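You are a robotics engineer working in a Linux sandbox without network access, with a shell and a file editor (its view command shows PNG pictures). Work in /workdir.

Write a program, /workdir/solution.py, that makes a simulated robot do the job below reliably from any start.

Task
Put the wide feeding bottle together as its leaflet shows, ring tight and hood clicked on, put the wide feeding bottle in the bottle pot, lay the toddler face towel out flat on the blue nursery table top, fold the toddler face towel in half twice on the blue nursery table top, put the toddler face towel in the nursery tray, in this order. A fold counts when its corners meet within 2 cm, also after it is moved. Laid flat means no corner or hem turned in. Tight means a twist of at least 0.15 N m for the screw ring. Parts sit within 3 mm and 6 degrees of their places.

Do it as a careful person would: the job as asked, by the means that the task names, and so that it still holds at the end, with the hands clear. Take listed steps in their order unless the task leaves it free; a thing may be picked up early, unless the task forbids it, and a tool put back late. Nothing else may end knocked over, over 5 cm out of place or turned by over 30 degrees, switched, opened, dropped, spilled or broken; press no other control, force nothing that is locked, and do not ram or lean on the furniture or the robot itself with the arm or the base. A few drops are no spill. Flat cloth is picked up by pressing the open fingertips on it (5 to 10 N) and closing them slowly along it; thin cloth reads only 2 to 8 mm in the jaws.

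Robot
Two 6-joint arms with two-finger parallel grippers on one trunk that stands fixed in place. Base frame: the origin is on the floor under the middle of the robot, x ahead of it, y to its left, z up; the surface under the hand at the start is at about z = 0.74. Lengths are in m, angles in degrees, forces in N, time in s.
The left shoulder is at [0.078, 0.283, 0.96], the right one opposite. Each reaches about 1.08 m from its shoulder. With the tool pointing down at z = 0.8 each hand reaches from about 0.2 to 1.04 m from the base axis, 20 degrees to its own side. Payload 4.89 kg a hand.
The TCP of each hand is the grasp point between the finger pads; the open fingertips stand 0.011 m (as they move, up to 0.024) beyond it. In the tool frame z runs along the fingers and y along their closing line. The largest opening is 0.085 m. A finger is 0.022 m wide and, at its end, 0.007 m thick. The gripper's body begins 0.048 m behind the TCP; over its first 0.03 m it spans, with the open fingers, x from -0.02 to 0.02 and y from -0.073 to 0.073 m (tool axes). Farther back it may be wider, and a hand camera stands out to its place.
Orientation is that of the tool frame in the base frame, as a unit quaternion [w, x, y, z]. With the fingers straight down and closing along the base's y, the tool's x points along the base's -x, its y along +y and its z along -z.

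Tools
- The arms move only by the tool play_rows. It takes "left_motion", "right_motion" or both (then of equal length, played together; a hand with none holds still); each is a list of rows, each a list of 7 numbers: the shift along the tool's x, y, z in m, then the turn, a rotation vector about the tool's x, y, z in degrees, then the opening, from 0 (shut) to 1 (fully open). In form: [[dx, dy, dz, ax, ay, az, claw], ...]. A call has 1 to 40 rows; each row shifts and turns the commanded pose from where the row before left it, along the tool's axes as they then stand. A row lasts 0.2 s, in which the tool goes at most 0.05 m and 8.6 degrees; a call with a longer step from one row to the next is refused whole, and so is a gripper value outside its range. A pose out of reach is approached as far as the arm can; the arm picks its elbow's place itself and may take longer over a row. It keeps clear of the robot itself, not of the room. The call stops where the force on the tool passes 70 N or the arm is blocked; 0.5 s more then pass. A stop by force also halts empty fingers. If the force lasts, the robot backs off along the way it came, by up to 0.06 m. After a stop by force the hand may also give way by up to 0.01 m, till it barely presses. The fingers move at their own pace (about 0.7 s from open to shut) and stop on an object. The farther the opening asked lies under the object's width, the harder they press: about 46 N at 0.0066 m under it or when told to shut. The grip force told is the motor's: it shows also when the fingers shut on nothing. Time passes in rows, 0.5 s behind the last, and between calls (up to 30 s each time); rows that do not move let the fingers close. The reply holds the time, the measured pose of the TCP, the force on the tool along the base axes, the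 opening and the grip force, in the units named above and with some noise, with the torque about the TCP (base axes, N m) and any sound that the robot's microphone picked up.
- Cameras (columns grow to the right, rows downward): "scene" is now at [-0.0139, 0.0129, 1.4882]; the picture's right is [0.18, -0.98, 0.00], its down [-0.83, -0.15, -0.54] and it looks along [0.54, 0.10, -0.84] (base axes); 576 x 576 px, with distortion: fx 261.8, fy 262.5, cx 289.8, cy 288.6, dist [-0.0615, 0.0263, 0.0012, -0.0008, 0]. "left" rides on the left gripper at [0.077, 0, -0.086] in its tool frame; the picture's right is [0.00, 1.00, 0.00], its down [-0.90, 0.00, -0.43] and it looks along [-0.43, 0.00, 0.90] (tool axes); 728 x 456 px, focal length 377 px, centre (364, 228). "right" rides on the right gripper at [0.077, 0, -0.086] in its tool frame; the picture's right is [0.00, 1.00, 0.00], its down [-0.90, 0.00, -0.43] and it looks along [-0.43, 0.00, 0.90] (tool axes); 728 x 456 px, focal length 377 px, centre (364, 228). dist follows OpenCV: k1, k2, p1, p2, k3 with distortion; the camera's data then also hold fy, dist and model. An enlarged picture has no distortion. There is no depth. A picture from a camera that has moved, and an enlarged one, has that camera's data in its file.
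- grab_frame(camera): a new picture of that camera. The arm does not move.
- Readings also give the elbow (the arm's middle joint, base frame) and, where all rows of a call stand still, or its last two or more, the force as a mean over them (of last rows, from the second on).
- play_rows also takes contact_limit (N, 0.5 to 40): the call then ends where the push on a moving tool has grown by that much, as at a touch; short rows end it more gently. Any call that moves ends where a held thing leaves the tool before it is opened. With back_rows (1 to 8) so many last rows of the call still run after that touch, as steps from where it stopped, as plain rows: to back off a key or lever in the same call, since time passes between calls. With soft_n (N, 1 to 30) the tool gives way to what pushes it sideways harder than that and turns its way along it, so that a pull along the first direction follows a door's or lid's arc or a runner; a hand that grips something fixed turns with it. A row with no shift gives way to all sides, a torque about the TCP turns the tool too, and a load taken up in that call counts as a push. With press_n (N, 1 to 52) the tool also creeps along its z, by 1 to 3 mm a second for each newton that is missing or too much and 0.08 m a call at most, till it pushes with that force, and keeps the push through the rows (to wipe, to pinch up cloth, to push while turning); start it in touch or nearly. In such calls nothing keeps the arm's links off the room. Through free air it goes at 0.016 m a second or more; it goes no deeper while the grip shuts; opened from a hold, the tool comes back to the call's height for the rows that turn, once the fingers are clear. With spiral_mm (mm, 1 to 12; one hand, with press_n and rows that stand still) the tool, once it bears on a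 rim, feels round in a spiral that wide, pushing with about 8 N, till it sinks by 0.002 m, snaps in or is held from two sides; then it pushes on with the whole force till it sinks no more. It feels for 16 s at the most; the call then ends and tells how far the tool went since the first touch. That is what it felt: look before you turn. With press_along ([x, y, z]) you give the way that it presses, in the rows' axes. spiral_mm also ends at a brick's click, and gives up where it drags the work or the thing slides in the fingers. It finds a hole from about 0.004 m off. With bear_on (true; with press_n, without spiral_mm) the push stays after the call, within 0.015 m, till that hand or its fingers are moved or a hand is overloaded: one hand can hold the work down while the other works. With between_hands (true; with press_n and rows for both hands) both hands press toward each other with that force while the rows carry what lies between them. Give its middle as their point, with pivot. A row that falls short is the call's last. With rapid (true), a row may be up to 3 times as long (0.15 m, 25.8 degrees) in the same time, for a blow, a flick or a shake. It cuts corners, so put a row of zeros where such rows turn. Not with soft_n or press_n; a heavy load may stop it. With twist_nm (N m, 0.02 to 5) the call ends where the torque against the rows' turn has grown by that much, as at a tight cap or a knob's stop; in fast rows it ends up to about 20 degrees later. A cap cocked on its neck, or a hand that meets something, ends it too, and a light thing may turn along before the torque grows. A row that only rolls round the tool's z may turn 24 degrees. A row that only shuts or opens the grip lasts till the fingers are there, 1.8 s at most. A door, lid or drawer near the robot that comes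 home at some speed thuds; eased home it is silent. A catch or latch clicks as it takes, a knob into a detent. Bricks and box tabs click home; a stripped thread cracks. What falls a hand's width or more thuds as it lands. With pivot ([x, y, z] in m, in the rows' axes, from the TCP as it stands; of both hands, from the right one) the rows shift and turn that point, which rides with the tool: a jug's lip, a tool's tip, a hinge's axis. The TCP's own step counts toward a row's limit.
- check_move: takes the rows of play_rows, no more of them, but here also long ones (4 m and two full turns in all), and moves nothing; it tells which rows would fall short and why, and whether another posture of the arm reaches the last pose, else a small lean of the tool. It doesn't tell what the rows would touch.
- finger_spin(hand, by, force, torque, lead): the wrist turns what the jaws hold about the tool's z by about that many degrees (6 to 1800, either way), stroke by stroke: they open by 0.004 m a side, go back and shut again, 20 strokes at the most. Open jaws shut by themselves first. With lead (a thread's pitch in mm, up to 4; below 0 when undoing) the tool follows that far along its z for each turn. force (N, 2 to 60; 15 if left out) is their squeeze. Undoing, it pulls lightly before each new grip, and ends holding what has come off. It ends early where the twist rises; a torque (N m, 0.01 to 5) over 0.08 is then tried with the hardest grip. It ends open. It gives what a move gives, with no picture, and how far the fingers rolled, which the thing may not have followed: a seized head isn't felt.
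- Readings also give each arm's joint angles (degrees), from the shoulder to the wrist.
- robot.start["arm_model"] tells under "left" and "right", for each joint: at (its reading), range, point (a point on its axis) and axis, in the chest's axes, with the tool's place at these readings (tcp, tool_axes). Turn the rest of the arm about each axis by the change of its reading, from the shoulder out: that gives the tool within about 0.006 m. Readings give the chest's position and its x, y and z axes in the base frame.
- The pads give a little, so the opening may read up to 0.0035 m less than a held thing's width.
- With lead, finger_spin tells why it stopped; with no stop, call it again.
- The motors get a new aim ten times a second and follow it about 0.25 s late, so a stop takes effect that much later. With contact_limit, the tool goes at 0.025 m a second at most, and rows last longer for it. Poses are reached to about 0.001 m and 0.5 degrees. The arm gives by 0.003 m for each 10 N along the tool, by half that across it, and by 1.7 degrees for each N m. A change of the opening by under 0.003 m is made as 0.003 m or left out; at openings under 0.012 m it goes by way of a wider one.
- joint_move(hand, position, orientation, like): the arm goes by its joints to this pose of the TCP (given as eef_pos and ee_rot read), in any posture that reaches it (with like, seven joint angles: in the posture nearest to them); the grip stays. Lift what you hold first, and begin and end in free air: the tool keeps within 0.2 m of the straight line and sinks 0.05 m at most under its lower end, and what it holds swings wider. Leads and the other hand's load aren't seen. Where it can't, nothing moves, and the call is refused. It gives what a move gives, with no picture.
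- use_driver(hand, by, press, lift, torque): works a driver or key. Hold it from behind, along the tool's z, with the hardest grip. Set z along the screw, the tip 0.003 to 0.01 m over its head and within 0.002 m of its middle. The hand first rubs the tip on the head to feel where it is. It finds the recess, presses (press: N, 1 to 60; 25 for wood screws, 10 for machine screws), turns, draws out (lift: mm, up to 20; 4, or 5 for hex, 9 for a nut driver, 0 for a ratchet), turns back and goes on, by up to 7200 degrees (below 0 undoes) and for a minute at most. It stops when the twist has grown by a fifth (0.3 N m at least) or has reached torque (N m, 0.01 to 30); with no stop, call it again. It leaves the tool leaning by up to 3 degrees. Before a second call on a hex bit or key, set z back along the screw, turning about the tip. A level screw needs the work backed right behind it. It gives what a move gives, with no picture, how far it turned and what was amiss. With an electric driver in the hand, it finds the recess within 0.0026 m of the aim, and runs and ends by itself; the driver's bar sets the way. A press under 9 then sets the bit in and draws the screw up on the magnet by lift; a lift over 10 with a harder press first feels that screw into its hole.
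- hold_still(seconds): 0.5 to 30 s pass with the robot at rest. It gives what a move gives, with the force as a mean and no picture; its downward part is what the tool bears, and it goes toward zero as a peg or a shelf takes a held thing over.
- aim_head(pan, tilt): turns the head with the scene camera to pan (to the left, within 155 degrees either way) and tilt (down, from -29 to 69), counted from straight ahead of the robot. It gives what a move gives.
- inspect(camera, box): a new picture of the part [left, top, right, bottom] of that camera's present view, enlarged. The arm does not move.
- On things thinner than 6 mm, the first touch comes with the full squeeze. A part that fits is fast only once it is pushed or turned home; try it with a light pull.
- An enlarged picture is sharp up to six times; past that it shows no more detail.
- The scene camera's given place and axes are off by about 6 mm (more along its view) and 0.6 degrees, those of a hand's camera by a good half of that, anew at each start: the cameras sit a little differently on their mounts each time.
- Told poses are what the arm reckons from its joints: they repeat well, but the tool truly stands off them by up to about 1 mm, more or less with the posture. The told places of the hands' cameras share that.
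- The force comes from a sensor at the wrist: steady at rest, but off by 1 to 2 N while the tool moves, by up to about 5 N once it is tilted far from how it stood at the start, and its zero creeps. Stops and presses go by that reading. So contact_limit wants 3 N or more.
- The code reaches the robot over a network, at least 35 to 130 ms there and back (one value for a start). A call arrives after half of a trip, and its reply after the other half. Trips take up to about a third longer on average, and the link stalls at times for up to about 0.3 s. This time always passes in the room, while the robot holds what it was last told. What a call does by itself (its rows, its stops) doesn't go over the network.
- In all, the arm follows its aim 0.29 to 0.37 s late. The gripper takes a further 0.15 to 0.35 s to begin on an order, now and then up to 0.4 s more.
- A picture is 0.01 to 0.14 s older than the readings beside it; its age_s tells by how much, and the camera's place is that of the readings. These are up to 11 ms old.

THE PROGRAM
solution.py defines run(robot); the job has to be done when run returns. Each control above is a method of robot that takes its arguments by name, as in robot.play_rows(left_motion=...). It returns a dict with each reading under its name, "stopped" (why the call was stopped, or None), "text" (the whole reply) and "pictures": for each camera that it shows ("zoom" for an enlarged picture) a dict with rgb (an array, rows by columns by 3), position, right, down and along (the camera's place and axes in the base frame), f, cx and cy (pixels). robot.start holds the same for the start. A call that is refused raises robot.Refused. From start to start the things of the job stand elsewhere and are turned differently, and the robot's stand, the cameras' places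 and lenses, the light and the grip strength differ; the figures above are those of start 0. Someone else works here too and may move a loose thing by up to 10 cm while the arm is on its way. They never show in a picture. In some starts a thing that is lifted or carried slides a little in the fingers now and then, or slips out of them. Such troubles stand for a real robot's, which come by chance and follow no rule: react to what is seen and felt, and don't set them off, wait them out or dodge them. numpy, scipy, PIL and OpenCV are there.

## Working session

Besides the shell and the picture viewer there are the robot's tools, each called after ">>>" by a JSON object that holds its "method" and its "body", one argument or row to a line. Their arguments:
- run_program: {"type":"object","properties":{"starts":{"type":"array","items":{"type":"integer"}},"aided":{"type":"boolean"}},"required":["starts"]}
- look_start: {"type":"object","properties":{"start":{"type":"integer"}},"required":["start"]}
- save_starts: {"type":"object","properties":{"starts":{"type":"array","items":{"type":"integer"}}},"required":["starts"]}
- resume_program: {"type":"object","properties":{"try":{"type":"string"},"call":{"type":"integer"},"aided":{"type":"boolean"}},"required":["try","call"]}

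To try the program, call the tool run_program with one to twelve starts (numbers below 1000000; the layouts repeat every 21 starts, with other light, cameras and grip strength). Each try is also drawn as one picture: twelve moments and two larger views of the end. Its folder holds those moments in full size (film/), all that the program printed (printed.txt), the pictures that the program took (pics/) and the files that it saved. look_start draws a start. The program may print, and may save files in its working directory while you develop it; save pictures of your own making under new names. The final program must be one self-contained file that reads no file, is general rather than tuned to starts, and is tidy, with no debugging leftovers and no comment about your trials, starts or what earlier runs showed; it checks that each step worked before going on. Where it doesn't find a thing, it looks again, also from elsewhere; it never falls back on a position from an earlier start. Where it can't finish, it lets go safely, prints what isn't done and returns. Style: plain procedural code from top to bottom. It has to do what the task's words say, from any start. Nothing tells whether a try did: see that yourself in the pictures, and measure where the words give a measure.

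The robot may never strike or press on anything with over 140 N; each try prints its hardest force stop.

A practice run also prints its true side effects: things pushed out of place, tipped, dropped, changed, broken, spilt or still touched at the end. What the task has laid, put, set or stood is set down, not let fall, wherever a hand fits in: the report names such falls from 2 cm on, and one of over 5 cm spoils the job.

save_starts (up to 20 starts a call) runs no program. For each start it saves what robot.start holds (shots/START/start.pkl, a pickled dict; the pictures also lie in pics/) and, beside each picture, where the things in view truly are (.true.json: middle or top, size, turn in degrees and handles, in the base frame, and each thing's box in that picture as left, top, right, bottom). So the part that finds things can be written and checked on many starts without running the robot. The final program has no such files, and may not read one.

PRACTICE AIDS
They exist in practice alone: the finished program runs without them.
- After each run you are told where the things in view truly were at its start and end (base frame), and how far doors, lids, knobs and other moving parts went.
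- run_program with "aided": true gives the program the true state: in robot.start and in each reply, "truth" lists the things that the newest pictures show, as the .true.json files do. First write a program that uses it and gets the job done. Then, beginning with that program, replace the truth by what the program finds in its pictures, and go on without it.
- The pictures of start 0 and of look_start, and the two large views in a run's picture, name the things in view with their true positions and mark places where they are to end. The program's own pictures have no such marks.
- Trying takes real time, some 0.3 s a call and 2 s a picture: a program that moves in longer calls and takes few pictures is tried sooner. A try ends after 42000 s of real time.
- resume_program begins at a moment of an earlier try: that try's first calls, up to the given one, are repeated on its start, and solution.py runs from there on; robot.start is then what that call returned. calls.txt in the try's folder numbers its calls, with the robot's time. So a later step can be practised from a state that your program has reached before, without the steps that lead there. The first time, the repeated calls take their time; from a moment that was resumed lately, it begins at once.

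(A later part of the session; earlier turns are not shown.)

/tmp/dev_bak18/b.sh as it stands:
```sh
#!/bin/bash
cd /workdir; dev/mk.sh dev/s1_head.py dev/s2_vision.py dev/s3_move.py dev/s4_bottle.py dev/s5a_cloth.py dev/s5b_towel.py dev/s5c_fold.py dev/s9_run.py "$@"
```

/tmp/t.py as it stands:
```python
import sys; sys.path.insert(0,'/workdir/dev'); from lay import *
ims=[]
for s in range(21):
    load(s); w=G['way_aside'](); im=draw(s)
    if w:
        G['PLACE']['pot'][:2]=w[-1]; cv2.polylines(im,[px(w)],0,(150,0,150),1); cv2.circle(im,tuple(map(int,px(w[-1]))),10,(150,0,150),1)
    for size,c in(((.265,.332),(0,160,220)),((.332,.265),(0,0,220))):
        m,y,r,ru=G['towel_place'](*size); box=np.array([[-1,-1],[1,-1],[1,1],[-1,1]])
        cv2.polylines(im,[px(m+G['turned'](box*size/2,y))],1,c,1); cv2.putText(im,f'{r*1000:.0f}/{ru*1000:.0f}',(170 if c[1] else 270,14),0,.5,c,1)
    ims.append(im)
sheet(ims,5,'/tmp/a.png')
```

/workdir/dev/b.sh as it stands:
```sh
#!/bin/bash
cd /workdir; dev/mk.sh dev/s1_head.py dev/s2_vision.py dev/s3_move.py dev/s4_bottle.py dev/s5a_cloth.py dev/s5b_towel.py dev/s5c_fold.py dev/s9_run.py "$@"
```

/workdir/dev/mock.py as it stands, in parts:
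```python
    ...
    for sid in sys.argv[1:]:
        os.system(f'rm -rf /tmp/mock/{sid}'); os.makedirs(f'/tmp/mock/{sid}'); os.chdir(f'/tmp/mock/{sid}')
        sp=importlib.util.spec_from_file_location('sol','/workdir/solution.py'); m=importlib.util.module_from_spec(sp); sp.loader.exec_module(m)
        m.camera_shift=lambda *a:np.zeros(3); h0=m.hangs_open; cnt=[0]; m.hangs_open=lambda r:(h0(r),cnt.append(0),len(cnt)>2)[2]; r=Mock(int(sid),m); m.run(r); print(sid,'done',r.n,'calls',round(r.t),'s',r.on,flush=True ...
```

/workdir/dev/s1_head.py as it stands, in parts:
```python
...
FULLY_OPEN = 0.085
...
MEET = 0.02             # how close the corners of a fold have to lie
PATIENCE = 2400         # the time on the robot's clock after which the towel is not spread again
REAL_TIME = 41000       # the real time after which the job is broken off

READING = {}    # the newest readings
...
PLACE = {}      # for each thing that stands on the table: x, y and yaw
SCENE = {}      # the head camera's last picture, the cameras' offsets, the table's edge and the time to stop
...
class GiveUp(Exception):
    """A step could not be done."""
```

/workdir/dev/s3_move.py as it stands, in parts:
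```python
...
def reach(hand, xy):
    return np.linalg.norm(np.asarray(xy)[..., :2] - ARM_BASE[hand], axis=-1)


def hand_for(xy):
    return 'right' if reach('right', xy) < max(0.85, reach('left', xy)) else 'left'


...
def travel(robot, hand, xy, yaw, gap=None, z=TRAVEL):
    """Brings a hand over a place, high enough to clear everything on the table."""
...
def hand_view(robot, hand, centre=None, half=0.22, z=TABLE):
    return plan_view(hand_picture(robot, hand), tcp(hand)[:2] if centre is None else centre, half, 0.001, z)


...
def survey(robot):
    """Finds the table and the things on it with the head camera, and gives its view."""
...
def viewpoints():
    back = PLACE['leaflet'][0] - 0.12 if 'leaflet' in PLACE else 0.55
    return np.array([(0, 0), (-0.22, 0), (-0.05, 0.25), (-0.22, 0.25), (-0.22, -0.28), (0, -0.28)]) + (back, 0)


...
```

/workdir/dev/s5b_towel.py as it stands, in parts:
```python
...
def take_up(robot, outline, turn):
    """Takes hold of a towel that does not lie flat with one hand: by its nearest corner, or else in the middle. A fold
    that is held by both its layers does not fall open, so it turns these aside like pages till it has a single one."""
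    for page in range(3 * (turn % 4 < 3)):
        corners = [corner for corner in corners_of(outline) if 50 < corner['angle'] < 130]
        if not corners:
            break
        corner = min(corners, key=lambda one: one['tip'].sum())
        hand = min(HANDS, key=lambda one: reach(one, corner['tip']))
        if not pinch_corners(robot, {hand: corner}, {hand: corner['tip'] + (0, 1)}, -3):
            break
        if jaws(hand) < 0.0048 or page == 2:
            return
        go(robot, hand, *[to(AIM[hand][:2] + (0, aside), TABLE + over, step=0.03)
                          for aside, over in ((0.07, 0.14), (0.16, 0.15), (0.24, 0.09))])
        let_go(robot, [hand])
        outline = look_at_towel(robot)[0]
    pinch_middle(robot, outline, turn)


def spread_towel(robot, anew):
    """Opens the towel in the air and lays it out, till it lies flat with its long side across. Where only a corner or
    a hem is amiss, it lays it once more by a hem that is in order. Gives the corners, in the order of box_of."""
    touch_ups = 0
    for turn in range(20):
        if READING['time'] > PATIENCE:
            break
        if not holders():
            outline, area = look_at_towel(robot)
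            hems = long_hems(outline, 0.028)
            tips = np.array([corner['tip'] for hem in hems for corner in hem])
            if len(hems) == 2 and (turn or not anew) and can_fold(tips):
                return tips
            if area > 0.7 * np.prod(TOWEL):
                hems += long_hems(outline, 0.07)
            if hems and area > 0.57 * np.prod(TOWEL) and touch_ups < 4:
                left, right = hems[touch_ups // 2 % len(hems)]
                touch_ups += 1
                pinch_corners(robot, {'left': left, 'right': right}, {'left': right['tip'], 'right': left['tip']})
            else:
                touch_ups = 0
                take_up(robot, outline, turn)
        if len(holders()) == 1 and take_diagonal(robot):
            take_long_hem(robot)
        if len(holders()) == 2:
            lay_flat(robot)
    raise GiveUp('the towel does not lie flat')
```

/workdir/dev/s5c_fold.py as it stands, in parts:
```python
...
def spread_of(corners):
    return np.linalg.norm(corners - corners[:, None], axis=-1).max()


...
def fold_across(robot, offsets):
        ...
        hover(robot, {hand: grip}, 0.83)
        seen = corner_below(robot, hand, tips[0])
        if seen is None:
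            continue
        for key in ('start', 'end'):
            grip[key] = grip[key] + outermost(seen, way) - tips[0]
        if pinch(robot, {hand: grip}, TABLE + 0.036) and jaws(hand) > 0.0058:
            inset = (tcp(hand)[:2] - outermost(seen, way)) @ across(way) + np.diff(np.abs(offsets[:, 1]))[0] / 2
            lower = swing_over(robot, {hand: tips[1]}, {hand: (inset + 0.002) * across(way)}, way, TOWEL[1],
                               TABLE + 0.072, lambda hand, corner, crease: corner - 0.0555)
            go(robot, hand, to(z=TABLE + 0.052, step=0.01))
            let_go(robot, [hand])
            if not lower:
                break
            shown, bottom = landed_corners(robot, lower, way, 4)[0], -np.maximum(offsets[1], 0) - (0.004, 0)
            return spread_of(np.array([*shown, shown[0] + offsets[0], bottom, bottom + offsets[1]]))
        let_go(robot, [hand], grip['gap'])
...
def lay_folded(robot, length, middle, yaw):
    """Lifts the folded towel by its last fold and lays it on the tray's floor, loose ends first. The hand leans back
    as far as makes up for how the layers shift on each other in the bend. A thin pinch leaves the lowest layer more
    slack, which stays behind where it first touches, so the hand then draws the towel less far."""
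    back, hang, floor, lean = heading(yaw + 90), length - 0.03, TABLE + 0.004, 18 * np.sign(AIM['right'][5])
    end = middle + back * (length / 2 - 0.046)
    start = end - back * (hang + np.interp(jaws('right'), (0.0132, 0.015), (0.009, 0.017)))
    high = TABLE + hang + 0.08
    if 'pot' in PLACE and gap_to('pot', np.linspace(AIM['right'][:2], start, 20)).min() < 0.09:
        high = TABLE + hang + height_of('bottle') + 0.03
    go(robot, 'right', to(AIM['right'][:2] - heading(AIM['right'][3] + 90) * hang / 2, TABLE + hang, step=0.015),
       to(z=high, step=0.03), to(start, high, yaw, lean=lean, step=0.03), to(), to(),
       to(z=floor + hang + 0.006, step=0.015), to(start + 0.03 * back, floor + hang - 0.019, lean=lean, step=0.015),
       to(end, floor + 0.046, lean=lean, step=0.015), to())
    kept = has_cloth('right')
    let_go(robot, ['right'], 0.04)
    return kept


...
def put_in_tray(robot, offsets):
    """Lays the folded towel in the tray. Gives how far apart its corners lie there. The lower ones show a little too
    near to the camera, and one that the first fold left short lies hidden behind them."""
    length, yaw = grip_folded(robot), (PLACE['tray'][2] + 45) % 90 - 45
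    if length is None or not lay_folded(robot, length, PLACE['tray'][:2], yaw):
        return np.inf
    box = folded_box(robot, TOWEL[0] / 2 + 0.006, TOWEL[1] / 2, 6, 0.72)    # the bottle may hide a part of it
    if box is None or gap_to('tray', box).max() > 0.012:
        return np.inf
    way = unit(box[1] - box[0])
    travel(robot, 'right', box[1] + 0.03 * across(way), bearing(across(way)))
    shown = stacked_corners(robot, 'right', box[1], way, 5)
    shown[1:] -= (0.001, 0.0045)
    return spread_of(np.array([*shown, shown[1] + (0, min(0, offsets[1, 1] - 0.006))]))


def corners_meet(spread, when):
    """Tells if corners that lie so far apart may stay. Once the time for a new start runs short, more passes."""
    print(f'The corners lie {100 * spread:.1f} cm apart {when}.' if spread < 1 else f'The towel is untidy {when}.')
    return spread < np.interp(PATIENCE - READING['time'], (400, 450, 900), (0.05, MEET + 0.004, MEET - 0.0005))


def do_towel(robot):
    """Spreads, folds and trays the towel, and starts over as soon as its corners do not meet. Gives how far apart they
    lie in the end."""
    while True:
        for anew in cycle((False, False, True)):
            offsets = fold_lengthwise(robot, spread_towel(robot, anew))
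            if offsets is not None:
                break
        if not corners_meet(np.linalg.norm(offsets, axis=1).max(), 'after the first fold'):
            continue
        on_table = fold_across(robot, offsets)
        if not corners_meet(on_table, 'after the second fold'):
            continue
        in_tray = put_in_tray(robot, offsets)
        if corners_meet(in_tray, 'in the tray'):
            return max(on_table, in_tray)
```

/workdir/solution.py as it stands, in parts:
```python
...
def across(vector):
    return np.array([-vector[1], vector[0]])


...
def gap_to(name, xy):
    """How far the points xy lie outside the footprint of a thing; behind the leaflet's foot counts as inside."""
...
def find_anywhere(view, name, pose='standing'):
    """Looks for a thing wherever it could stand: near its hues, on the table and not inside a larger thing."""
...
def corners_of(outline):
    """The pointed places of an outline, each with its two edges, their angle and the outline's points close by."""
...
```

```bash
cd /workdir && python3 - <<'E'
def sub(p,*pairs):
    s=open(p).read()
    for a,b in pairs:
        assert s.count(a)==1,(p,a,s.count(a)); s=s.replace(a,b)
    open(p,'w').write(s)
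sub('dev/s5c_fold.py',
 ("TABLE + 0.004, 18 * np.sign","TABLE + 0.004, 28 * np.sign"),
 ("(inset + 0.002) * across(way)","(inset - 0.001) * across(way)"),
 ("    return spread_of(np.array([*shown, shown[1] + (0, min(0, offsets[1, 1] - 0.006))]))",
  "    return spread_of(np.array([*shown, (shown[1, 0], shown[2, 1] + min(0, offsets[1, 1] - 0.006))]))"),
 ("    return spread < np.interp(PATIENCE - READING['time'], (400, 450, 900), (0.05, MEET + 0.004, MEET - 0.0005))",
  "    return spread < np.interp(SCENE['until'] - time.time(), (3000, 3300, 9000), (0.05, MEET + 0.002, MEET - 0.0005))"))
sub('dev/s5b_towel.py',
 ("        if READING['time'] > PATIENCE:\n            break\n",""),
 ("""    that is held by both its layers does not fall open, so it turns these aside like pages till it has a single one.\"\"\"""",
  """    that is held by both its layers does not fall open, so it turns these aside like pages till it has a single one.
    A corner in the tray is left alone, since the fingers could take the rim with it.\"\"\""""),
 ("""        corners = [corner for corner in corners_of(outline) if 50 < corner['angle'] < 130]
        if not corners:
            break
        corner = min(corners, key=lambda one: one['tip'].sum())
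""","""        corners = [corner for corner in corners_of(outline)
                   if 50 < corner['angle'] < 130 and gap_to('tray', corner['tip']) > 0.015]
        if not corners:
            break
        corner = min(corners, key=lambda one: one['tip'].sum())
"""))
sub('dev/s1_head.py',
 ("PATIENCE = 2400         # the time on the robot's clock after which the towel is not spread again\n",""),
 ("REAL_TIME = 41000 ","REAL_TIME = 40500 "))
E
dev/b.sh; cp solution.py dev/final_40500.py; grep -n "PATIENCE" solution.py; grep -n "'tray'" solution.py | cut -c1-170; awk 'length>120' solution.py | wc -l; grep -n "^def across" -A3 solution.py
for t in 2000; do for s in 3 7; do sed "s#/workdir/solution.py#/tmp/sol_$t.py#; s#/tmp/mock/#/tmp/mock$t/#g" dev/mock.py > /tmp/mock_$t$s.py; sed "s/^REAL_TIME = 40500/REAL_TIME = $t/" solution.py > /tmp/sol_$t.py; (timeout 100 python3 /tmp/mock_$t$s.py $s 2>&1 | tail -6 > /tmp/mo_$t$s.txt) & done; done; wait; cat /tmp/mo_2000*.txt; sed -n '/^def survey/,/^def glance/p' solution.py | head -40
```

```text
28:         'ring': {'pink': 1}, 'hood': {'white': 1}, 'pot': {'purple': 1}, 'tray': {'white': 1, 'beige': 1},
40:OBLONG = {'leaflet': (0.0, 0.210, 0.265), 'tray': (0.110, 0.105, 0.035), 'basket': (0.125, 0.110, 0.045)}
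504:    between = [PLACE[name][:2] for name in ('tray', 'basket') if name in PLACE]
595:                         'tray': max(0, -2 * outside - 0.005)}
1374:    if any(gap_to(name, outline.mean(0)) < 0.02 for name in ('basket', 'tray') if name in PLACE):
1596:                   if 50 < corner['angle'] < 130 and gap_to('tray', corner['tip']) > 0.015]
1817:    length, yaw = grip_folded(robot), (PLACE['tray'][2] + 45) % 90 - 45
1818:    if length is None or not lay_folded(robot, length, PLACE['tray'][:2], yaw):
1821:    if box is None or gap_to('tray', box).max() > 0.012:
0
94:def across(vector):
95-    return np.array([-vector[1], vector[0]])
96-
97-
The corners lie 2.7 cm apart after the first fold.
The corners lie 3.6 cm apart after the second fold.
The corners lie 1.5 cm apart in the tray.
Not done well: the corners of the folded towel lie 3.6 cm apart.
3 done 182 calls 415 s ['sleeve', 'vent', 'teat', 'ring', 'hood']
The corners lie 2.7 cm apart after the first fold.
The corners lie 3.2 cm apart after the second fold.
The corners lie 1.4 cm apart in the tray.
Not done well: the corners of the folded towel lie 3.2 cm apart.
7 done 199 calls 459 s ['sleeve', 'vent', 'teat', 'ring', 'hood']
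def survey(robot):
    """Finds the table and the things on it with the head camera, and gives its view."""
    park(robot)
    SCENE['picture'] = robot.grab_frame(camera='scene')['pictures']['scene']
    view = plan_view(corrected(SCENE['picture']), AHEAD, 0.8, 0.002)
    if 'edge' not in SCENE:
        trace_table(view)
    for name in OBLONG:
        if name not in PLACE or outline_fit(view, name, PLACE[name][None, :2], PLACE[name][2:], blur=0.006)[0] < 0.3:
            fit, xy, yaw = find_anywhere(view, name)
            if fit > 0.35:
                PLACE[name] = np.r_[xy, yaw]
    between = [PLACE[name][:2] for name in ('tray', 'basket') if name in PLACE]
    middle = SCENE['middle'] = np.mean(between, 0) - (0.04, 0) if len(between) == 2 else AHEAD
    close = view if 'bottle' in MOUNTED else plan_view(enlarged(robot, middle - (0, 0.04), 0.36), middle, 0.5, 0.0015)
    for name in loose_things():
        fit, xy, _ = find_anywhere(close, name)
        if fit < 0.5 and close is not view:
            fit, xy, _ = max((fit, xy, 0), find_anywhere(view, name), key=lambda found: found[0])
        if fit > 0.4:
            PLACE[name] = np.r_[xy, 0]
    return view


def glance(robot, hand, wanted):
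```

```bash
cd /workdir && grep -n "not in PLACE\|not to be seen\|not be found" solution.py | cut -c1-160; sed -n '/^def find_part/,/^def [a-z_]*(.*):$/p' solution.py | head -40; sed -n '/^def glance/,/^def room_at/p' solution.py | head -62
```

```text
500:        if name not in PLACE or outline_fit(view, name, PLACE[name][None, :2], PLACE[name][2:], blur=0.006)[0] < 0.3:
549:        if 'pot' not in PLACE and reach(hand, spot) < 0.84:
552:    if 'pot' not in PLACE:
553:        raise GiveUp('the pot is not to be seen')
577:    raise GiveUp(f'the {name} is not to be seen')
746:        if name not in PLACE:
801:        if 'bottle' not in PLACE:
816:    if 'bottle' not in PLACE or np.linalg.norm(PLACE['bottle'][:2] - SCENE['axis']) > 0.012:
1097:        if 'pot' not in PLACE:
1118:        if 'pot' not in PLACE:
1188:        raise GiveUp('the towel is not to be seen')
1193:        raise GiveUp('the towel is not to be seen')
def find_part(robot, name):
    """Looks from above for a part that may have fallen over: where the head camera suggests, and then all over the
    table. Gives its pose, its middle and the way that its top points."""
    view = survey(robot)
    guesses = [PLACE.pop(name)[:2]] if name in PLACE else []
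    doubts = {'standing': 0, 'lying': 0.025, 'inverted': {'vent': 0.025, 'ring': 0.025, 'hood': 0.3}.get(name, 1)}
    for spot in (*guesses, None, *viewpoints()):
        spot = find_anywhere(view, name, 'lying')[1] if spot is None else spot
        for _ in range(2):
            hand = hand_for(spot)
            if not 0.29 < reach(hand, spot) < 0.92:
                break
            travel(robot, hand, spot - (0.04, 0), 0, FULLY_OPEN, 0.95)
            close = hand_view(robot, hand)
            fit, xy, top, pose = max([(*find_anywhere(close, name, pose), pose) for pose in doubts],
                                     key=lambda found: found[0] - doubts[found[3]])
            if fit > (0.42 if np.linalg.norm(xy - spot) < 0.05 else 0.7):
                return pose, xy, top
            if fit < 0.35:
                break
            spot = xy
    raise GiveUp(f'the {name} is not to be seen')


# ---------------------------------------------------------------- the bottle

def room_at(xy, z, yaw, gap, but=()):
def glance(robot, hand, wanted):
    """Brings the places of the loose things that a hand's camera sees up to date; tells if the wanted one is there."""
    view = hand_view(robot, hand)
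    seen = {}
    for name in loose_things():
        least = {'pot': 0.55 - 0.2 * ('bottle' in MOUNTED), 'bottle': 0.55 - 0.12 * ('ring' in MOUNTED)}.get(name, 0.55)
        fit, xy = find_near(view, name, PLACE[name][:2], 0.033) if name in PLACE else (0, None)
        if fit < least:
            fit, xy, _ = find_anywhere(view, name)
            fit -= 0.1
        if fit >= least:
            seen[name] = xy
    shifts = [xy - PLACE[name][:2] for name, xy in seen.items() if name in PLACE]
    shifts = [shift for shift in shifts if np.linalg.norm(shift) < 0.04]
    if shifts and not SCENE['offset'].any():
        SCENE['offset'] = np.median(shifts, 0) + 1e-9
        for place in [SCENE['edge'], SCENE['middle'], *PLACE.values()]:
            place[:2] += SCENE['offset']
    PLACE.update({name: np.r_[xy, 0] for name, xy in seen.items()})
    return wanted in seen


def viewpoints():
    back = PLACE['leaflet'][0] - 0.12 if 'leaflet' in PLACE else 0.55
    return np.array([(0, 0), (-0.22, 0), (-0.05, 0.25), (-0.22, 0.25), (-0.22, -0.28), (0, -0.28)]) + (back, 0)


def find_pot(robot):
    """Looks for the pot with the head camera, and then from above with a hand."""
    if not HELD:
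        survey(robot)
    for spot in viewpoints():
        hand = min(HELD or HANDS, key=lambda one: reach(one, spot))
        if 'pot' not in PLACE and reach(hand, spot) < 0.84:
            travel(robot, hand, spot, 0, FULLY_OPEN, 0.99)
            glance(robot, hand, 'pot')
    if 'pot' not in PLACE:
        raise GiveUp('the pot is not to be seen')


def find_part(robot, name):
    """Looks from above for a part that may have fallen over: where the head camera suggests, and then all over the
    table. Gives its pose, its middle and the way that its top points."""
    view = survey(robot)
    guesses = [PLACE.pop(name)[:2]] if name in PLACE else []
    doubts = {'standing': 0, 'lying': 0.025, 'inverted': {'vent': 0.025, 'ring': 0.025, 'hood': 0.3}.get(name, 1)}
    for spot in (*guesses, None, *viewpoints()):
        spot = find_anywhere(view, name, 'lying')[1] if spot is None else spot
        for _ in range(2):
            hand = hand_for(spot)
            if not 0.29 < reach(hand, spot) < 0.92:
                break
            travel(robot, hand, spot - (0.04, 0), 0, FULLY_OPEN, 0.95)
            close = hand_view(robot, hand)
            fit, xy, top, pose = max([(*find_anywhere(close, name, pose), pose) for pose in doubts],
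                                     key=lambda found: found[0] - doubts[found[3]])
            if fit > (0.42 if np.linalg.norm(xy - spot) < 0.05 else 0.7):
                return pose, xy, top
            if fit < 0.35:
                break
            spot = xy
    raise GiveUp(f'the {name} is not to be seen')
```

```bash
cd /workdir && python3 - <<'E'
import glob
def sub(p,*pairs):
    s=open(p).read()
    for a,b in pairs:
        assert s.count(a)==1,(p,a,s.count(a)); s=s.replace(a,b)
    open(p,'w').write(s)
sub('dev/s3_move.py',("def find_part(robot, name):",'''def find_tray(robot):
    """Looks for the tray with the head camera, and then from above with a hand."""
    survey(robot)
    for spot in viewpoints()[::-1]:
        hand = hand_for(spot)
        if 'tray' not in PLACE and reach(hand, spot) < 0.84:
            travel(robot, hand, spot, 0, FULLY_OPEN, 0.99)
            fit, xy, yaw = find_anywhere(hand_view(robot, hand), 'tray')
            if fit > 0.5:
                PLACE['tray'] = np.r_[xy, yaw]
    if 'tray' not in PLACE:
        raise GiveUp('the tray is not to be seen')


def find_part(robot, name):'''))
sub('dev/s5c_fold.py',('''    lie in the end."""
    while True:''','''    lie in the end."""
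    if 'tray' not in PLACE:
        find_tray(robot)
    while True:'''))
E
dev/b.sh; cp solution.py dev/final_40500.py
sed "s/^REAL_TIME = 40500/REAL_TIME = 2000/" solution.py > /tmp/sol_2000.py
sed "s/^REAL_TIME = 40500/REAL_TIME = 2001/; s/^    if 'tray' not in PLACE:\$/    if 'tray' not in PLACE or not SCENE.setdefault('n', []).append(0) and len(SCENE['n']) == 1:/; s/^    for spot in viewpoints()\[::-1\]:/    print(PLACE.pop('tray'))\n&/" solution.py > /tmp/sol_2001.py
sed "s/2000/2001/g" /tmp/mock_20007.py > /tmp/mock_2001.py
(timeout 100 python3 /tmp/mock_20003.py 3 2>&1 | tail -3 > /tmp/a.txt & timeout 100 python3 /tmp/mock_2001.py 7 2>&1 | tail -8 > /tmp/b.txt; wait); cat /tmp/a.txt /tmp/b.txt
sed -i 's/^REAL_TIME = 40500/REAL_TIME = 11900/' dev/s1_head.py && dev/b.sh && diff solution.py dev/final_40500.py
```

```text
The corners lie 1.5 cm apart in the tray.
Not done well: the corners of the folded towel lie 3.6 cm apart.
3 done 182 calls 415 s ['sleeve', 'vent', 'teat', 'ring', 'hood']
[ 0.7605 -0.372  -4.5   ]
The corners lie 2.7 cm apart after the first fold.
The corners lie 3.4 cm apart after the second fold.
The corners lie 1.4 cm apart in the tray.
Not done well: the corners of the folded towel lie 3.4 cm apart.
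7 done 201 calls 463 s ['sleeve', 'vent', 'teat', 'ring', 'hood']
69c69
< REAL_TIME = 11900       # the real time after which the job is broken off
---
> REAL_TIME = 40500       # the real time after which the job is broken off
```

>>> {"method": "run_program", "body": {
  "starts": [147,148,150,152,154,155,157,159,161,163,165,167],
  "aided": false
}}

```text
start 147: the program ran to its end; ended at 680 s after 356 calls; force stops 0; side effects: none; picture: runs/046_start147/film.png
truly, at the start (base frame, m): wide feeding bottle middle [0.593, -0.027, 0.792], turned 84.0 degrees; grip sleeve middle [0.658, 0.096, 0.756], turned 127.0 degrees; air vent middle [0.541, 0.263, 0.75], turned -76.0 degrees; amber teat middle [0.475, 0.199, 0.76], turned 114.0 degrees; screw ring middle [0.519, 0.11, 0.751], turned -159.0 degrees; teat hood middle [0.421, -0.03, 0.766], turned 76.0 degrees; bottle pot top [0.368, -0.138, 0.744], turned -108.0 degrees; toddler face towel middle [0.53, 0.475, 0.767], its own corners [[0.61, 0.503, 0.776], [0.62, 0.433, 0.747], [0.601, 0.451, 0.76], [0.464, 0.573, 0.747]], 26% lying open; blue nursery table top top [0.655, 0.15, 0.74], turned -90.0 degrees; nursery tray top [0.592, -0.212, 0.744], turned -98.0 degrees; bottle leaflet middle [0.854, 0.161, 0.873], turned -97.0 degrees; nursery tray middle [0.592, -0.212, 0.757], turned -98.0 degrees; bottle pot middle [0.368, -0.138, 0.77], turned -108.0 degrees; small towel basket middle [0.531, 0.512, 0.762], turned -113.0 degrees
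truly, at the end (base frame, m): wide feeding bottle middle [0.369, -0.141, 0.796], turned -71.0 degrees; grip sleeve middle [0.369, -0.141, 0.771], turned -120.0 degrees; screw ring middle [0.369, -0.141, 0.849], turned 76.0 degrees; teat hood middle [0.369, -0.141, 0.875], turned 148.0 degrees; bottle pot top [0.365, -0.142, 0.744], turned -103.0 degrees; toddler face towel middle [0.586, -0.215, 0.757], its own corners [[0.508, -0.287, 0.747], [0.515, -0.29, 0.754], [0.514, -0.286, 0.759], [0.51, -0.27, 0.767]], 26% lying open; blue nursery table top top [0.655, 0.15, 0.74], turned -90.0 degrees; nursery tray top [0.592, -0.212, 0.744], turned -98.0 degrees; small towel basket middle [0.531, 0.512, 0.762], turned -113.0 degrees
The corners lie 1.2 cm apart after the first fold.
The corners lie 1.2 cm apart after the second fold.
The corners lie 1.6 cm apart in the tray.

start 148: the program ran to its end; ended at 1055 s after 599 calls; force stops 0; side effects: none; picture: runs/046_start148/film.png
truly, at the start (base frame, m): wide feeding bottle middle [0.489, 0.093, 0.792], turned 76.0 degrees; grip sleeve middle [0.626, 0.142, 0.756], turned -25.0 degrees; air vent middle [0.569, 0.227, 0.75], turned -62.0 degrees; amber teat middle [0.733, 0.19, 0.76], turned -52.0 degrees; screw ring middle [0.614, -0.062, 0.751], turned -107.0 degrees; teat hood middle [0.722, 0.048, 0.766], turned 111.0 degrees; bottle pot top [0.479, -0.108, 0.744], turned -80.0 degrees; toddler face towel middle [0.628, 0.425, 0.766], its own corners [[0.71, 0.454, 0.776], [0.72, 0.382, 0.749], [0.7, 0.405, 0.76], [0.561, 0.525, 0.747]], 26% lying open; blue nursery table top top [0.755, 0.1, 0.74], turned -90.0 degrees; nursery tray top [0.69, -0.267, 0.744], turned -79.0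 degrees; small towel basket middle [0.653, 0.452, 0.762], turned -91.0 degrees; bottle pot middle [0.479, -0.108, 0.77], turned -80.0 degrees; nursery tray middle [0.69, -0.267, 0.757], turned -79.0 degrees
truly, at the end (base frame, m): wide feeding bottle middle [0.479, -0.112, 0.796], turned 79.0 degrees; grip sleeve middle [0.479, -0.113, 0.771], turned -28.0 degrees; screw ring middle [0.479, -0.112, 0.849], turned -106.0 degrees; teat hood middle [0.479, -0.112, 0.875], turned 21.0 degrees; bottle pot top [0.476, -0.113, 0.744], turned -73.0 degrees; toddler face towel middle [0.685, -0.269, 0.756], its own corners [[0.64, -0.358, 0.759], [0.628, -0.344, 0.772], [0.637, -0.36, 0.747], [0.643, -0.365, 0.751]], 27% lying open; blue nursery table top top [0.755, 0.1, 0.74], turned -90.0 degrees; nursery tray top [0.69, -0.267, 0.744], turned -79.0 degrees; small towel basket middle [0.653, 0.452, 0.762], turned -91.0 degrees
The corners lie 1.3 cm apart after the first fold.
The corners lie 1.5 cm apart after the second fold.
The corners lie 2.8 cm apart in the tray.
The corners lie 1.6 cm apart after the first fold.
The corners lie 3.3 cm apart after the second fold.
The corners lie 1.5 cm apart after the first fold.
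The corners lie 1.6 cm apart after the second fold.
The corners lie 2.8 cm apart in the tray.
Not done well: the corners of the folded towel lie 2.8 cm apart.

start 150: the program ran to its end; ended at 945 s after 569 calls; force stops 0; side effects: none; picture: runs/046_start150/film.png
truly, at the start (base frame, m): wide feeding bottle middle [0.548, -0.04, 0.792], turned -22.0 degrees; grip sleeve middle [0.379, 0.013, 0.756], turned -171.0 degrees; air vent middle [0.401, 0.107, 0.75], turned 40.0 degrees; amber teat middle [0.636, -0.035, 0.76], turned -139.0 degrees; screw ring middle [0.634, 0.053, 0.751], turned -6.0 degrees; teat hood middle [0.358, -0.114, 0.766], turned -170.0 degrees; bottle pot top [0.35, -0.272, 0.744], turned -108.0 degrees; toddler face towel middle [0.528, 0.325, 0.766], its own corners [[0.611, 0.353, 0.776], [0.62, 0.283, 0.748], [0.602, 0.301, 0.761], [0.463, 0.423, 0.747]], 26% lying open; blue nursery table top top [0.655, 0.0, 0.74], turned -90.0 degrees; nursery tray top [0.56, -0.245, 0.744], turned -87.0 degrees; nursery tray middle [0.56, -0.245, 0.757], turned -87.0 degrees; bottle leaflet middle [0.809, -0.04, 0.873], turned -90.0 degrees; small towel basket middle [0.551, 0.349, 0.762], turned -91.0 degrees; bottle pot middle [0.35, -0.272, 0.77], turned -108.0 degrees
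truly, at the end (base frame, m): wide feeding bottle middle [0.348, -0.272, 0.796], turned -7.0 degrees; grip sleeve middle [0.348, -0.272, 0.771], turned -154.0 degrees; screw ring middle [0.348, -0.272, 0.849], turned -14.0 degrees; teat hood middle [0.348, -0.272, 0.875], turned 102.0 degrees; bottle pot top [0.35, -0.272, 0.744], turned -108.0 degrees; toddler face towel middle [0.562, -0.243, 0.757], its own corners [[0.493, -0.32, 0.751], [0.515, -0.323, 0.747], [0.5, -0.318, 0.767], [0.508, -0.335, 0.756]], 27% lying open; blue nursery table top top [0.655, 0.0, 0.74], turned -90.0 degrees; nursery tray top [0.56, -0.245, 0.744], turned -87.0 degrees; small towel basket middle [0.52, 0.323, 0.762], turned -70.0 degrees; bottle pot middle [0.35, -0.272, 0.77], turned -108.0 degrees; nursery tray middle [0.56, -0.245, 0.757], turned -87.0 degrees
The corners lie 1.7 cm apart after the first fold.
The corners lie 2.1 cm apart after the second fold.
The corners lie 2.2 cm apart in the tray.
The corners lie 1.3 cm apart after the first fold.
The corners lie 1.9 cm apart after the second fold.
The corners lie 2.1 cm apart in the tray.
Not done well: the corners of the folded towel lie 2.1 cm apart.

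start 152: the program ran to its end; ended at 770 s after 428 calls; force stops 0; side effects: none; picture: runs/046_start152/film.png
truly, at the start (base frame, m): wide feeding bottle middle [0.658, -0.07, 0.792], turned 60.0 degrees; grip sleeve middle [0.765, 0.011, 0.756], turned 133.0 degrees; air vent middle [0.563, -0.094, 0.75], turned 3.0 degrees; amber teat middle [0.581, 0.085, 0.76], turned 42.0 degrees; screw ring middle [0.49, 0.04, 0.751], turned -124.0 degrees; teat hood middle [0.654, 0.238, 0.766], turned -56.0 degrees; bottle pot top [0.461, -0.298, 0.744], turned -68.0 degrees; toddler face towel middle [0.636, 0.378, 0.77], its own corners [[0.713, 0.405, 0.776], [0.72, 0.333, 0.753], [0.709, 0.355, 0.758], [0.577, 0.473, 0.757]], 23% lying open; blue nursery table top top [0.755, 0.05, 0.74], turned -90.0 degrees; nursery tray top [0.642, -0.265, 0.744], turned -89.0 degrees; small towel basket middle [0.69, 0.411, 0.762], turned -89.0 degrees; bottle pot middle [0.461, -0.298, 0.77], turned -68.0 degrees; nursery tray middle [0.642, -0.265, 0.757], turned -89.0 degrees; bottle leaflet middle [0.959, -0.014, 0.873], turned -79.0 degrees
truly, at the end (base frame, m): wide feeding bottle middle [0.46, -0.298, 0.796], turned 65.0 degrees; grip sleeve middle [0.46, -0.298, 0.771], turned 147.0 degrees; screw ring middle [0.46, -0.298, 0.849], turned -129.0 degrees; teat hood middle [0.46, -0.298, 0.875], turned 136.0 degrees; bottle pot top [0.461, -0.298, 0.744], turned -68.0 degrees; toddler face towel middle [0.639, -0.266, 0.756], its own corners [[0.586, -0.352, 0.747], [0.579, -0.353, 0.754], [0.584, -0.352, 0.76], [0.576, -0.337, 0.766]], 27% lying open; blue nursery table top top [0.755, 0.05, 0.74], turned -90.0 degrees; nursery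 tray top [0.642, -0.265, 0.744], turned -89.0 degrees; bottle pot middle [0.461, -0.298, 0.77], turned -68.0 degrees; small towel basket middle [0.69, 0.411, 0.762], turned -89.0 degrees; nursery tray middle [0.642, -0.265, 0.757], turned -89.0 degrees
The corners lie 1.4 cm apart after the first fold.
The corners lie 1.4 cm apart after the second fold.
The corners lie 1.7 cm apart in the tray.

start 154: the program ran to its end; ended at 896 s after 515 calls; force stops 0; side effects: none; picture: runs/046_start154/film.png
truly, at the start (base frame, m): wide feeding bottle middle [0.579, -0.139, 0.792], turned 69.0 degrees; grip sleeve middle [0.663, -0.11, 0.756], turned 1.0 degrees; air vent middle [0.819, -0.039, 0.75], turned 159.0 degrees; amber teat middle [0.68, 0.145, 0.76], turned -166.0 degrees; screw ring middle [0.609, 0.038, 0.751], turned -44.0 degrees; teat hood middle [0.76, -0.115, 0.766], turned 153.0 degrees; bottle pot top [0.471, -0.097, 0.744], turned -41.0 degrees; toddler face towel middle [0.635, 0.322, 0.773], its own corners [[0.711, 0.352, 0.775], [0.72, 0.281, 0.748], [0.706, 0.307, 0.757], [0.556, 0.393, 0.743]], 24% lying open; blue nursery table top top [0.755, 0.0, 0.74], turned -90.0 degrees; nursery tray top [0.77, -0.372, 0.744], turned -95.0 degrees; small towel basket middle [0.714, 0.306, 0.762], turned -88.0 degrees; nursery tray middle [0.77, -0.372, 0.757], turned -95.0 degrees; bottle pot middle [0.471, -0.097, 0.77], turned -41.0 degrees
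truly, at the end (base frame, m): wide feeding bottle middle [0.466, -0.101, 0.796], turned -86.0 degrees; grip sleeve middle [0.465, -0.101, 0.771], turned -116.0 degrees; screw ring middle [0.466, -0.101, 0.849], turned -167.0 degrees; teat hood middle [0.466, -0.101, 0.875], turned 61.0 degrees; bottle pot top [0.462, -0.1, 0.744], turned -36.0 degrees; toddler face towel middle [0.762, -0.366, 0.757], its own corners [[0.682, -0.425, 0.752], [0.698, -0.436, 0.748], [0.676, -0.415, 0.764], [0.675, -0.426, 0.758]], 27% lying open; blue nursery table top top [0.755, 0.0, 0.74], turned -90.0 degrees; nursery tray top [0.77, -0.372, 0.744], turned -95.0 degrees
The corners lie 1.2 cm apart after the first fold.
The corners lie 2.0 cm apart after the second fold.
The corners lie 1.2 cm apart after the first fold.
The corners lie 2.0 cm apart after the second fold.
The corners lie 1.9 cm apart in the tray.

start 155: the program ran to its end; ended at 206 s after 105 calls; force stops 0; side effects: none; picture: runs/046_start155/film.png
truly, at the start (base frame, m): wide feeding bottle middle [0.543, 0.072, 0.792], turned 172.0 degrees; grip sleeve middle [0.535, 0.202, 0.756], turned -88.0 degrees; air vent middle [0.629, -0.064, 0.75], turned 132.0 degrees; amber teat middle [0.702, 0.065, 0.76], turned 142.0 degrees; screw ring middle [0.353, -0.065, 0.751], turned -99.0 degrees; teat hood middle [0.458, -0.095, 0.766], turned 140.0 degrees; bottle pot top [0.388, 0.022, 0.744], turned 93.0 degrees; toddler face towel middle [0.529, 0.373, 0.765], its own corners [[0.611, 0.405, 0.776], [0.62, 0.332, 0.747], [0.604, 0.361, 0.763], [0.462, 0.472, 0.747]], 28% lying open; blue nursery table top top [0.655, 0.05, 0.74], turned -90.0 degrees; nursery tray top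 [0.545, -0.301, 0.744], turned -77.0 degrees; small towel basket middle [0.534, 0.396, 0.762], turned -68.0 degrees; nursery tray middle [0.545, -0.301, 0.757], turned -77.0 degrees; bottle leaflet middle [0.855, 0.1, 0.873], turned -94.0 degrees; bottle pot middle [0.388, 0.022, 0.77], turned 93.0 degrees
truly, at the end (base frame, m): wide feeding bottle middle [0.369, 0.14, 0.792], turned 163.0 degrees; grip sleeve middle [0.369, 0.139, 0.767], turned 27.0 degrees; air vent middle [0.369, 0.14, 0.843], turned 94.0 degrees; amber teat middle [0.368, 0.139, 0.87], turned 100.0 degrees; screw ring middle [0.369, 0.14, 0.851], turned 163.0 degrees; teat hood middle [0.458, -0.095, 0.766], turned 140.0 degrees; bottle pot top [0.388, 0.022, 0.744], turned 93.0 degrees; toddler face towel middle [0.529, 0.373, 0.765], its own corners [[0.611, 0.405, 0.776], [0.62, 0.332, 0.747], [0.604, 0.361, 0.763], [0.462, 0.472, 0.747]], 28% lying open; blue nursery table top top [0.655, 0.05, 0.74], turned -90.0 degrees; nursery tray top [0.545, -0.301, 0.744], turned -77.0 degrees; small towel basket middle [0.534, 0.396, 0.762], turned -68.0 degrees; nursery tray middle [0.545, -0.301, 0.757], turned -77.0 degrees
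Stopped: the ring did not come tight. Not done: putting the bottle together; standing it in the pot; spreading, folding and traying the towel.

start 157: the program ran to its end; ended at 919 s after 553 calls; force stops 0; side effects: none; picture: runs/046_start157/film.png
truly, at the start (base frame, m): wide feeding bottle middle [0.656, -0.112, 0.792], turned -36.0 degrees; grip sleeve middle [0.52, 0.034, 0.756], turned 27.0 degrees; air vent middle [0.719, 0.075, 0.75], turned -171.0 degrees; amber teat middle [0.747, -0.076, 0.76], turned -148.0 degrees; screw ring middle [0.605, 0.132, 0.751], turned -178.0 degrees; teat hood middle [0.625, 0.048, 0.766], turned -12.0 degrees; bottle pot top [0.45, -0.262, 0.744], turned -92.0 degrees; toddler face towel middle [0.633, 0.335, 0.775], its own corners [[0.704, 0.365, 0.781], [0.727, 0.289, 0.747], [0.701, 0.313, 0.764], [0.578, 0.425, 0.769]], 23% lying open; blue nursery table top top [0.755, 0.0, 0.74], turned -90.0 degrees; nursery tray top [0.647, -0.371, 0.744], turned -85.0 degrees; nursery tray middle [0.647, -0.371, 0.757], turned -85.0 degrees; bottle pot middle [0.45, -0.262, 0.77], turned -92.0 degrees; small towel basket middle [0.693, 0.383, 0.762], turned -91.0 degrees
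truly, at the end (base frame, m): wide feeding bottle middle [0.449, -0.264, 0.796], turned -25.0 degrees; grip sleeve middle [0.448, -0.264, 0.771], turned 45.0 degrees; screw ring middle [0.449, -0.264, 0.849], turned -56.0 degrees; teat hood middle [0.449, -0.264, 0.875], turned -101.0 degrees; bottle pot top [0.446, -0.264, 0.744], turned -92.0 degrees; toddler face towel middle [0.652, -0.381, 0.757], its own corners [[0.605, -0.474, 0.758], [0.598, -0.455, 0.775], [0.599, -0.47, 0.747], [0.613, -0.471, 0.754]], 26% lying open; blue nursery table top top [0.755, 0.0, 0.74], turned -90.0 degrees; nursery tray top [0.647, -0.371, 0.744], turned -85.0 degrees; bottle pot middle [0.446, -0.264, 0.77], turned -92.0 degrees; nursery tray middle [0.647, -0.371, 0.757], turned -85.0 degrees; small towel basket middle [0.693, 0.383, 0.762], turned -91.0 degrees
The corners lie 1.2 cm apart after the first fold.
The corners lie 1.7 cm apart after the second fold.
The corners lie 2.6 cm apart in the tray.
The corners lie 1.5 cm apart after the first fold.
The corners lie 2.1 cm apart after the second fold.
The corners lie 2.5 cm apart in the tray.
Not done well: the corners of the folded towel lie 2.5 cm apart.

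start 159: the program ran to its end; ended at 1166 s after 665 calls; force stops 0; side effects: none; picture: runs/046_start159/film.png
truly, at the start (base frame, m): wide feeding bottle middle [0.637, 0.082, 0.792], turned 146.0 degrees; grip sleeve middle [0.377, 0.135, 0.756], turned -151.0 degrees; air vent middle [0.541, 0.054, 0.75], turned -79.0 degrees; amber teat middle [0.489, 0.176, 0.76], turned 0.0 degrees; screw ring middle [0.597, -0.063, 0.751], turned -86.0 degrees; teat hood middle [0.438, 0.039, 0.766], turned 151.0 degrees; toddler face towel middle [0.529, 0.371, 0.765], its own corners [[0.61, 0.403, 0.776], [0.62, 0.332, 0.748], [0.601, 0.355, 0.759], [0.465, 0.446, 0.782]], 28% lying open; blue nursery table top top [0.655, 0.05, 0.74], turned -90.0 degrees; nursery tray top [0.635, -0.308, 0.744], turned -68.0 degrees; nursery tray middle [0.635, -0.308, 0.757], turned -68.0 degrees; bottle pot middle [0.408, -0.268, 0.77], turned -104.0 degrees; small towel basket middle [0.53, 0.356, 0.762], turned -77.0 degrees
truly, at the end (base frame, m): wide feeding bottle middle [0.328, -0.337, 0.796], turned 157.0 degrees; grip sleeve middle [0.328, -0.336, 0.771], turned -137.0 degrees; screw ring middle [0.328, -0.337, 0.849], turned -79.0 degrees; teat hood middle [0.328, -0.337, 0.875], turned 59.0 degrees; toddler face towel middle [0.474, -0.013, 0.747], its own corners [[0.441, -0.196, 0.748], [0.435, -0.184, 0.743], [0.397, 0.152, 0.749], [0.391, 0.135, 0.758]], 51% lying open; blue nursery table top top [0.655, 0.05, 0.74], turned -90.0 degrees; nursery tray top [0.635, -0.308, 0.744], turned -68.0 degrees; small towel basket middle [0.53, 0.356, 0.762], turned -77.0 degrees; bottle pot middle [0.328, -0.334, 0.77], turned -93.0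 degrees; nursery tray middle [0.635, -0.308, 0.757], turned -68.0 degrees
The corners lie 1.4 cm apart after the first fold.
Stopped: the time is up. Not done: spreading, folding and traying the towel; sliding the pot back.

start 161: the program ran to its end; ended at 1022 s after 593 calls; force stops 0; side effects: none; picture: runs/046_start161/film.png
truly, at the start (base frame, m): wide feeding bottle middle [0.635, 0.16, 0.792], turned 1.0 degrees; grip sleeve middle [0.534, 0.243, 0.756], turned -49.0 degrees; air vent middle [0.595, -0.034, 0.75], turned -176.0 degrees; amber teat middle [0.648, 0.032, 0.76], turned 26.0 degrees; screw ring middle [0.732, 0.01, 0.751], turned 92.0 degrees; teat hood middle [0.762, 0.144, 0.766], turned 52.0 degrees; bottle pot top [0.49, 0.029, 0.744], turned 54.0 degrees; toddler face towel middle [0.627, 0.429, 0.767], its own corners [[0.707, 0.458, 0.785], [0.715, 0.388, 0.762], [0.698, 0.406, 0.772], [0.559, 0.527, 0.747]], 26% lying open; blue nursery table top top [0.755, 0.1, 0.74], turned -90.0 degrees; nursery tray top [0.657, -0.246, 0.744], turned -87.0 degrees; nursery tray middle [0.657, -0.246, 0.757], turned -87.0 degrees; small towel basket middle [0.629, 0.462, 0.762], turned -69.0 degrees; bottle pot middle [0.49, 0.029, 0.77], turned 54.0 degrees
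truly, at the end (base frame, m): wide feeding bottle middle [0.49, 0.027, 0.796], turned 19.0 degrees; grip sleeve middle [0.489, 0.027, 0.771], turned -43.0 degrees; screw ring middle [0.49, 0.027, 0.849], turned 106.0 degrees; teat hood middle [0.49, 0.027, 0.875], turned -35.0 degrees; bottle pot top [0.487, 0.027, 0.744], turned 56.0 degrees; toddler face towel middle [0.659, -0.247, 0.757], its own corners [[0.607, -0.337, 0.762], [0.598, -0.323, 0.771], [0.615, -0.338, 0.747], [0.614, -0.335, 0.755]], 26% lying open; blue nursery table top top [0.755, 0.1, 0.74], turned -90.0 degrees; nursery tray top [0.657, -0.246, 0.744], turned -87.0 degrees; small towel basket middle [0.629, 0.462, 0.762], turned -69.0 degrees
The corners lie 1.7 cm apart after the first fold.
The corners lie 1.8 cm apart after the second fold.
The corners lie 3.2 cm apart in the tray.
The corners lie 1.4 cm apart after the first fold.
The corners lie 1.9 cm apart after the second fold.
The corners lie 2.2 cm apart in the tray.
Not done well: the corners of the folded towel lie 2.2 cm apart.

start 163: the program ran to its end; ended at 1032 s after 558 calls; force stops 0; side effects: none; picture: runs/046_start163/film.png
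truly, at the start (base frame, m): wide feeding bottle middle [0.572, -0.169, 0.792], turned -120.0 degrees; grip sleeve middle [0.628, 0.018, 0.756], turned 166.0 degrees; air vent middle [0.518, -0.004, 0.75], turned -128.0 degrees; amber teat middle [0.48, -0.068, 0.76], turned -95.0 degrees; screw ring middle [0.336, 0.026, 0.751], turned 101.0 degrees; teat hood middle [0.603, -0.081, 0.766], turned 14.0 degrees; bottle pot top [0.375, -0.236, 0.744], turned -88.0 degrees; toddler face towel middle [0.529, 0.322, 0.765], its own corners [[0.611, 0.354, 0.776], [0.62, 0.283, 0.748], [0.603, 0.306, 0.759], [0.466, 0.42, 0.747]], 28% lying open; blue nursery table top top [0.655, 0.0, 0.74], turned -90.0 degrees; nursery tray top [0.645, -0.37, 0.744], turned -119.0 degrees; bottle pot middle [0.375, -0.236, 0.77], turned -88.0 degrees; small towel basket middle [0.546, 0.326, 0.762], turned -107.0 degrees; nursery tray middle [0.645, -0.37, 0.757], turned -119.0 degrees; bottle leaflet middle [0.825, 0.048, 0.873], turned -92.0 degrees
truly, at the end (base frame, m): wide feeding bottle middle [0.374, -0.239, 0.796], turned -104.0 degrees; grip sleeve middle [0.373, -0.239, 0.771], turned 159.0 degrees; screw ring middle [0.374, -0.239, 0.849], turned 104.0 degrees; teat hood middle [0.373, -0.239, 0.875], turned -79.0 degrees; bottle pot top [0.37, -0.239, 0.744], turned -90.0 degrees; toddler face towel middle [0.643, -0.378, 0.757], its own corners [[0.552, -0.432, 0.747], [0.55, -0.416, 0.751], [0.555, -0.428, 0.763], [0.557, -0.407, 0.771]], 27% lying open; blue nursery table top top [0.655, 0.0, 0.74], turned -90.0 degrees; nursery tray top [0.645, -0.37, 0.744], turned -119.0 degrees; small towel basket middle [0.546, 0.326, 0.762], turned -107.0 degrees;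 nursery tray middle [0.645, -0.37, 0.757], turned -119.0 degrees; bottle pot middle [0.37, -0.239, 0.77], turned -90.0 degrees
The corners lie 1.1 cm apart after the first fold.
The corners lie 1.5 cm apart after the second fold.
The corners lie 2.5 cm apart in the tray.
Not done well: the corners of the folded towel lie 2.5 cm apart.

start 165: the program ran to its end; ended at 1346 s after 767 calls; force stops 0; side effects: none; picture: runs/046_start165/film.png
truly, at the start (base frame, m): wide feeding bottle middle [0.653, -0.011, 0.792], turned -140.0 degrees; grip sleeve middle [0.595, 0.103, 0.756], turned -91.0 degrees; air vent middle [0.758, 0.177, 0.75], turned 146.0 degrees; amber teat middle [0.614, -0.085, 0.76], turned 1.0 degrees; screw ring middle [0.762, 0.094, 0.751], turned 74.0 degrees; teat hood middle [0.789, 0.006, 0.766], turned -28.0 degrees; bottle pot top [0.635, -0.278, 0.744], turned -120.0 degrees; toddler face towel middle [0.679, 0.373, 0.765], its own corners [[0.764, 0.4, 0.773], [0.771, 0.332, 0.753], [0.757, 0.355, 0.766], [0.605, 0.474, 0.747]], 28% lying open; blue nursery table top top [0.805, 0.05, 0.74], turned -90.0 degrees; nursery tray top [0.826, -0.255, 0.744], turned -91.0 degrees; bottle pot middle [0.635, -0.278, 0.77], turned -120.0 degrees; small towel basket middle [0.674, 0.362, 0.762], turned -105.0 degrees; nursery tray middle [0.826, -0.255, 0.757], turned -91.0 degrees
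truly, at the end (base frame, m): wide feeding bottle middle [0.481, -0.329, 0.796], turned -110.0 degrees; grip sleeve middle [0.481, -0.329, 0.771], turned -62.0 degrees; screw ring middle [0.481, -0.329, 0.849], turned 105.0 degrees; teat hood middle [0.481, -0.329, 0.875], turned -119.0 degrees; toddler face towel middle [0.612, -0.073, 0.759], its own corners [[0.689, -0.049, 0.743], [0.611, 0.004, 0.743], [0.625, -0.157, 0.745], [0.647, -0.125, 0.781]], 27% lying open; blue nursery table top top [0.805, 0.05, 0.74], turned -90.0 degrees; nursery tray top [0.826, -0.255, 0.744], turned -91.0 degrees; bottle pot middle [0.481, -0.326, 0.77], turned -112.0 degrees; small towel basket middle [0.675, 0.367, 0.762], turned -106.0 degrees
The corners lie 1.4 cm apart after the first fold.
The corners lie 2.0 cm apart after the second fold.
The corners lie 1.8 cm apart after the first fold.
The corners lie 2.7 cm apart after the second fold.
Stopped: the time is up. Not done: spreading, folding and traying the towel; sliding the pot back.

start 167: the program ran to its end; ended at 1191 s after 654 calls; force stops 0; side effects: none; picture: runs/046_start167/film.png
truly, at the start (base frame, m): wide feeding bottle middle [0.536, 0.14, 0.792], turned 4.0 degrees; grip sleeve middle [0.659, -0.014, 0.756], turned -140.0 degrees; air vent middle [0.389, -0.102, 0.75], turned 113.0 degrees; amber teat middle [0.747, -0.021, 0.76], turned 54.0 degrees; screw ring middle [0.687, -0.112, 0.751], turned -93.0 degrees; teat hood middle [0.542, -0.078, 0.766], turned -158.0 degrees; toddler face towel middle [0.581, 0.335, 0.772], its own corners [[0.65, 0.372, 0.777], [0.667, 0.294, 0.747], [0.645, 0.311, 0.757], [0.527, 0.423, 0.747]], 25% lying open; blue nursery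 table top top [0.705, 0.0, 0.74], turned -90.0 degrees; nursery tray top [0.643, -0.376, 0.744], turned -100.0 degrees; nursery tray middle [0.643, -0.376, 0.757], turned -100.0 degrees; small towel basket middle [0.623, 0.389, 0.762], turned -97.0 degrees; bottle pot middle [0.43, -0.345, 0.77], turned -84.0 degrees
truly, at the end (base frame, m): wide feeding bottle middle [0.429, -0.343, 0.796], turned -93.0 degrees; grip sleeve middle [0.429, -0.343, 0.771], turned 164.0 degrees; screw ring middle [0.429, -0.343, 0.849], turned -158.0 degrees; teat hood middle [0.429, -0.343, 0.875], turned 111.0 degrees; bottle pot top [0.43, -0.345, 0.744], turned -84.0 degrees; toddler face towel middle [0.609, -0.04, 0.765], its own corners [[0.563, -0.049, 0.783], [0.585, -0.132, 0.743], [0.617, -0.056, 0.742], [0.558, -0.074, 0.743]], 24% lying open; blue nursery table top top [0.705, 0.0, 0.74], turned -90.0 degrees; nursery tray top [0.643, -0.376, 0.744], turned -100.0 degrees; bottle pot middle [0.43, -0.345, 0.77], turned -84.0 degrees; small towel basket middle [0.621, 0.381, 0.762], turned -95.0 degrees; nursery tray middle [0.643, -0.376, 0.757], turned -100.0 degrees
The corners lie 2.4 cm apart after the first fold.
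The corners lie 1.9 cm apart after the first fold.
The corners lie 2.3 cm apart after the second fold.
The towel is untidy in the tray.
Stopped: the time is up. Not done: spreading, folding and traying the towel.
```

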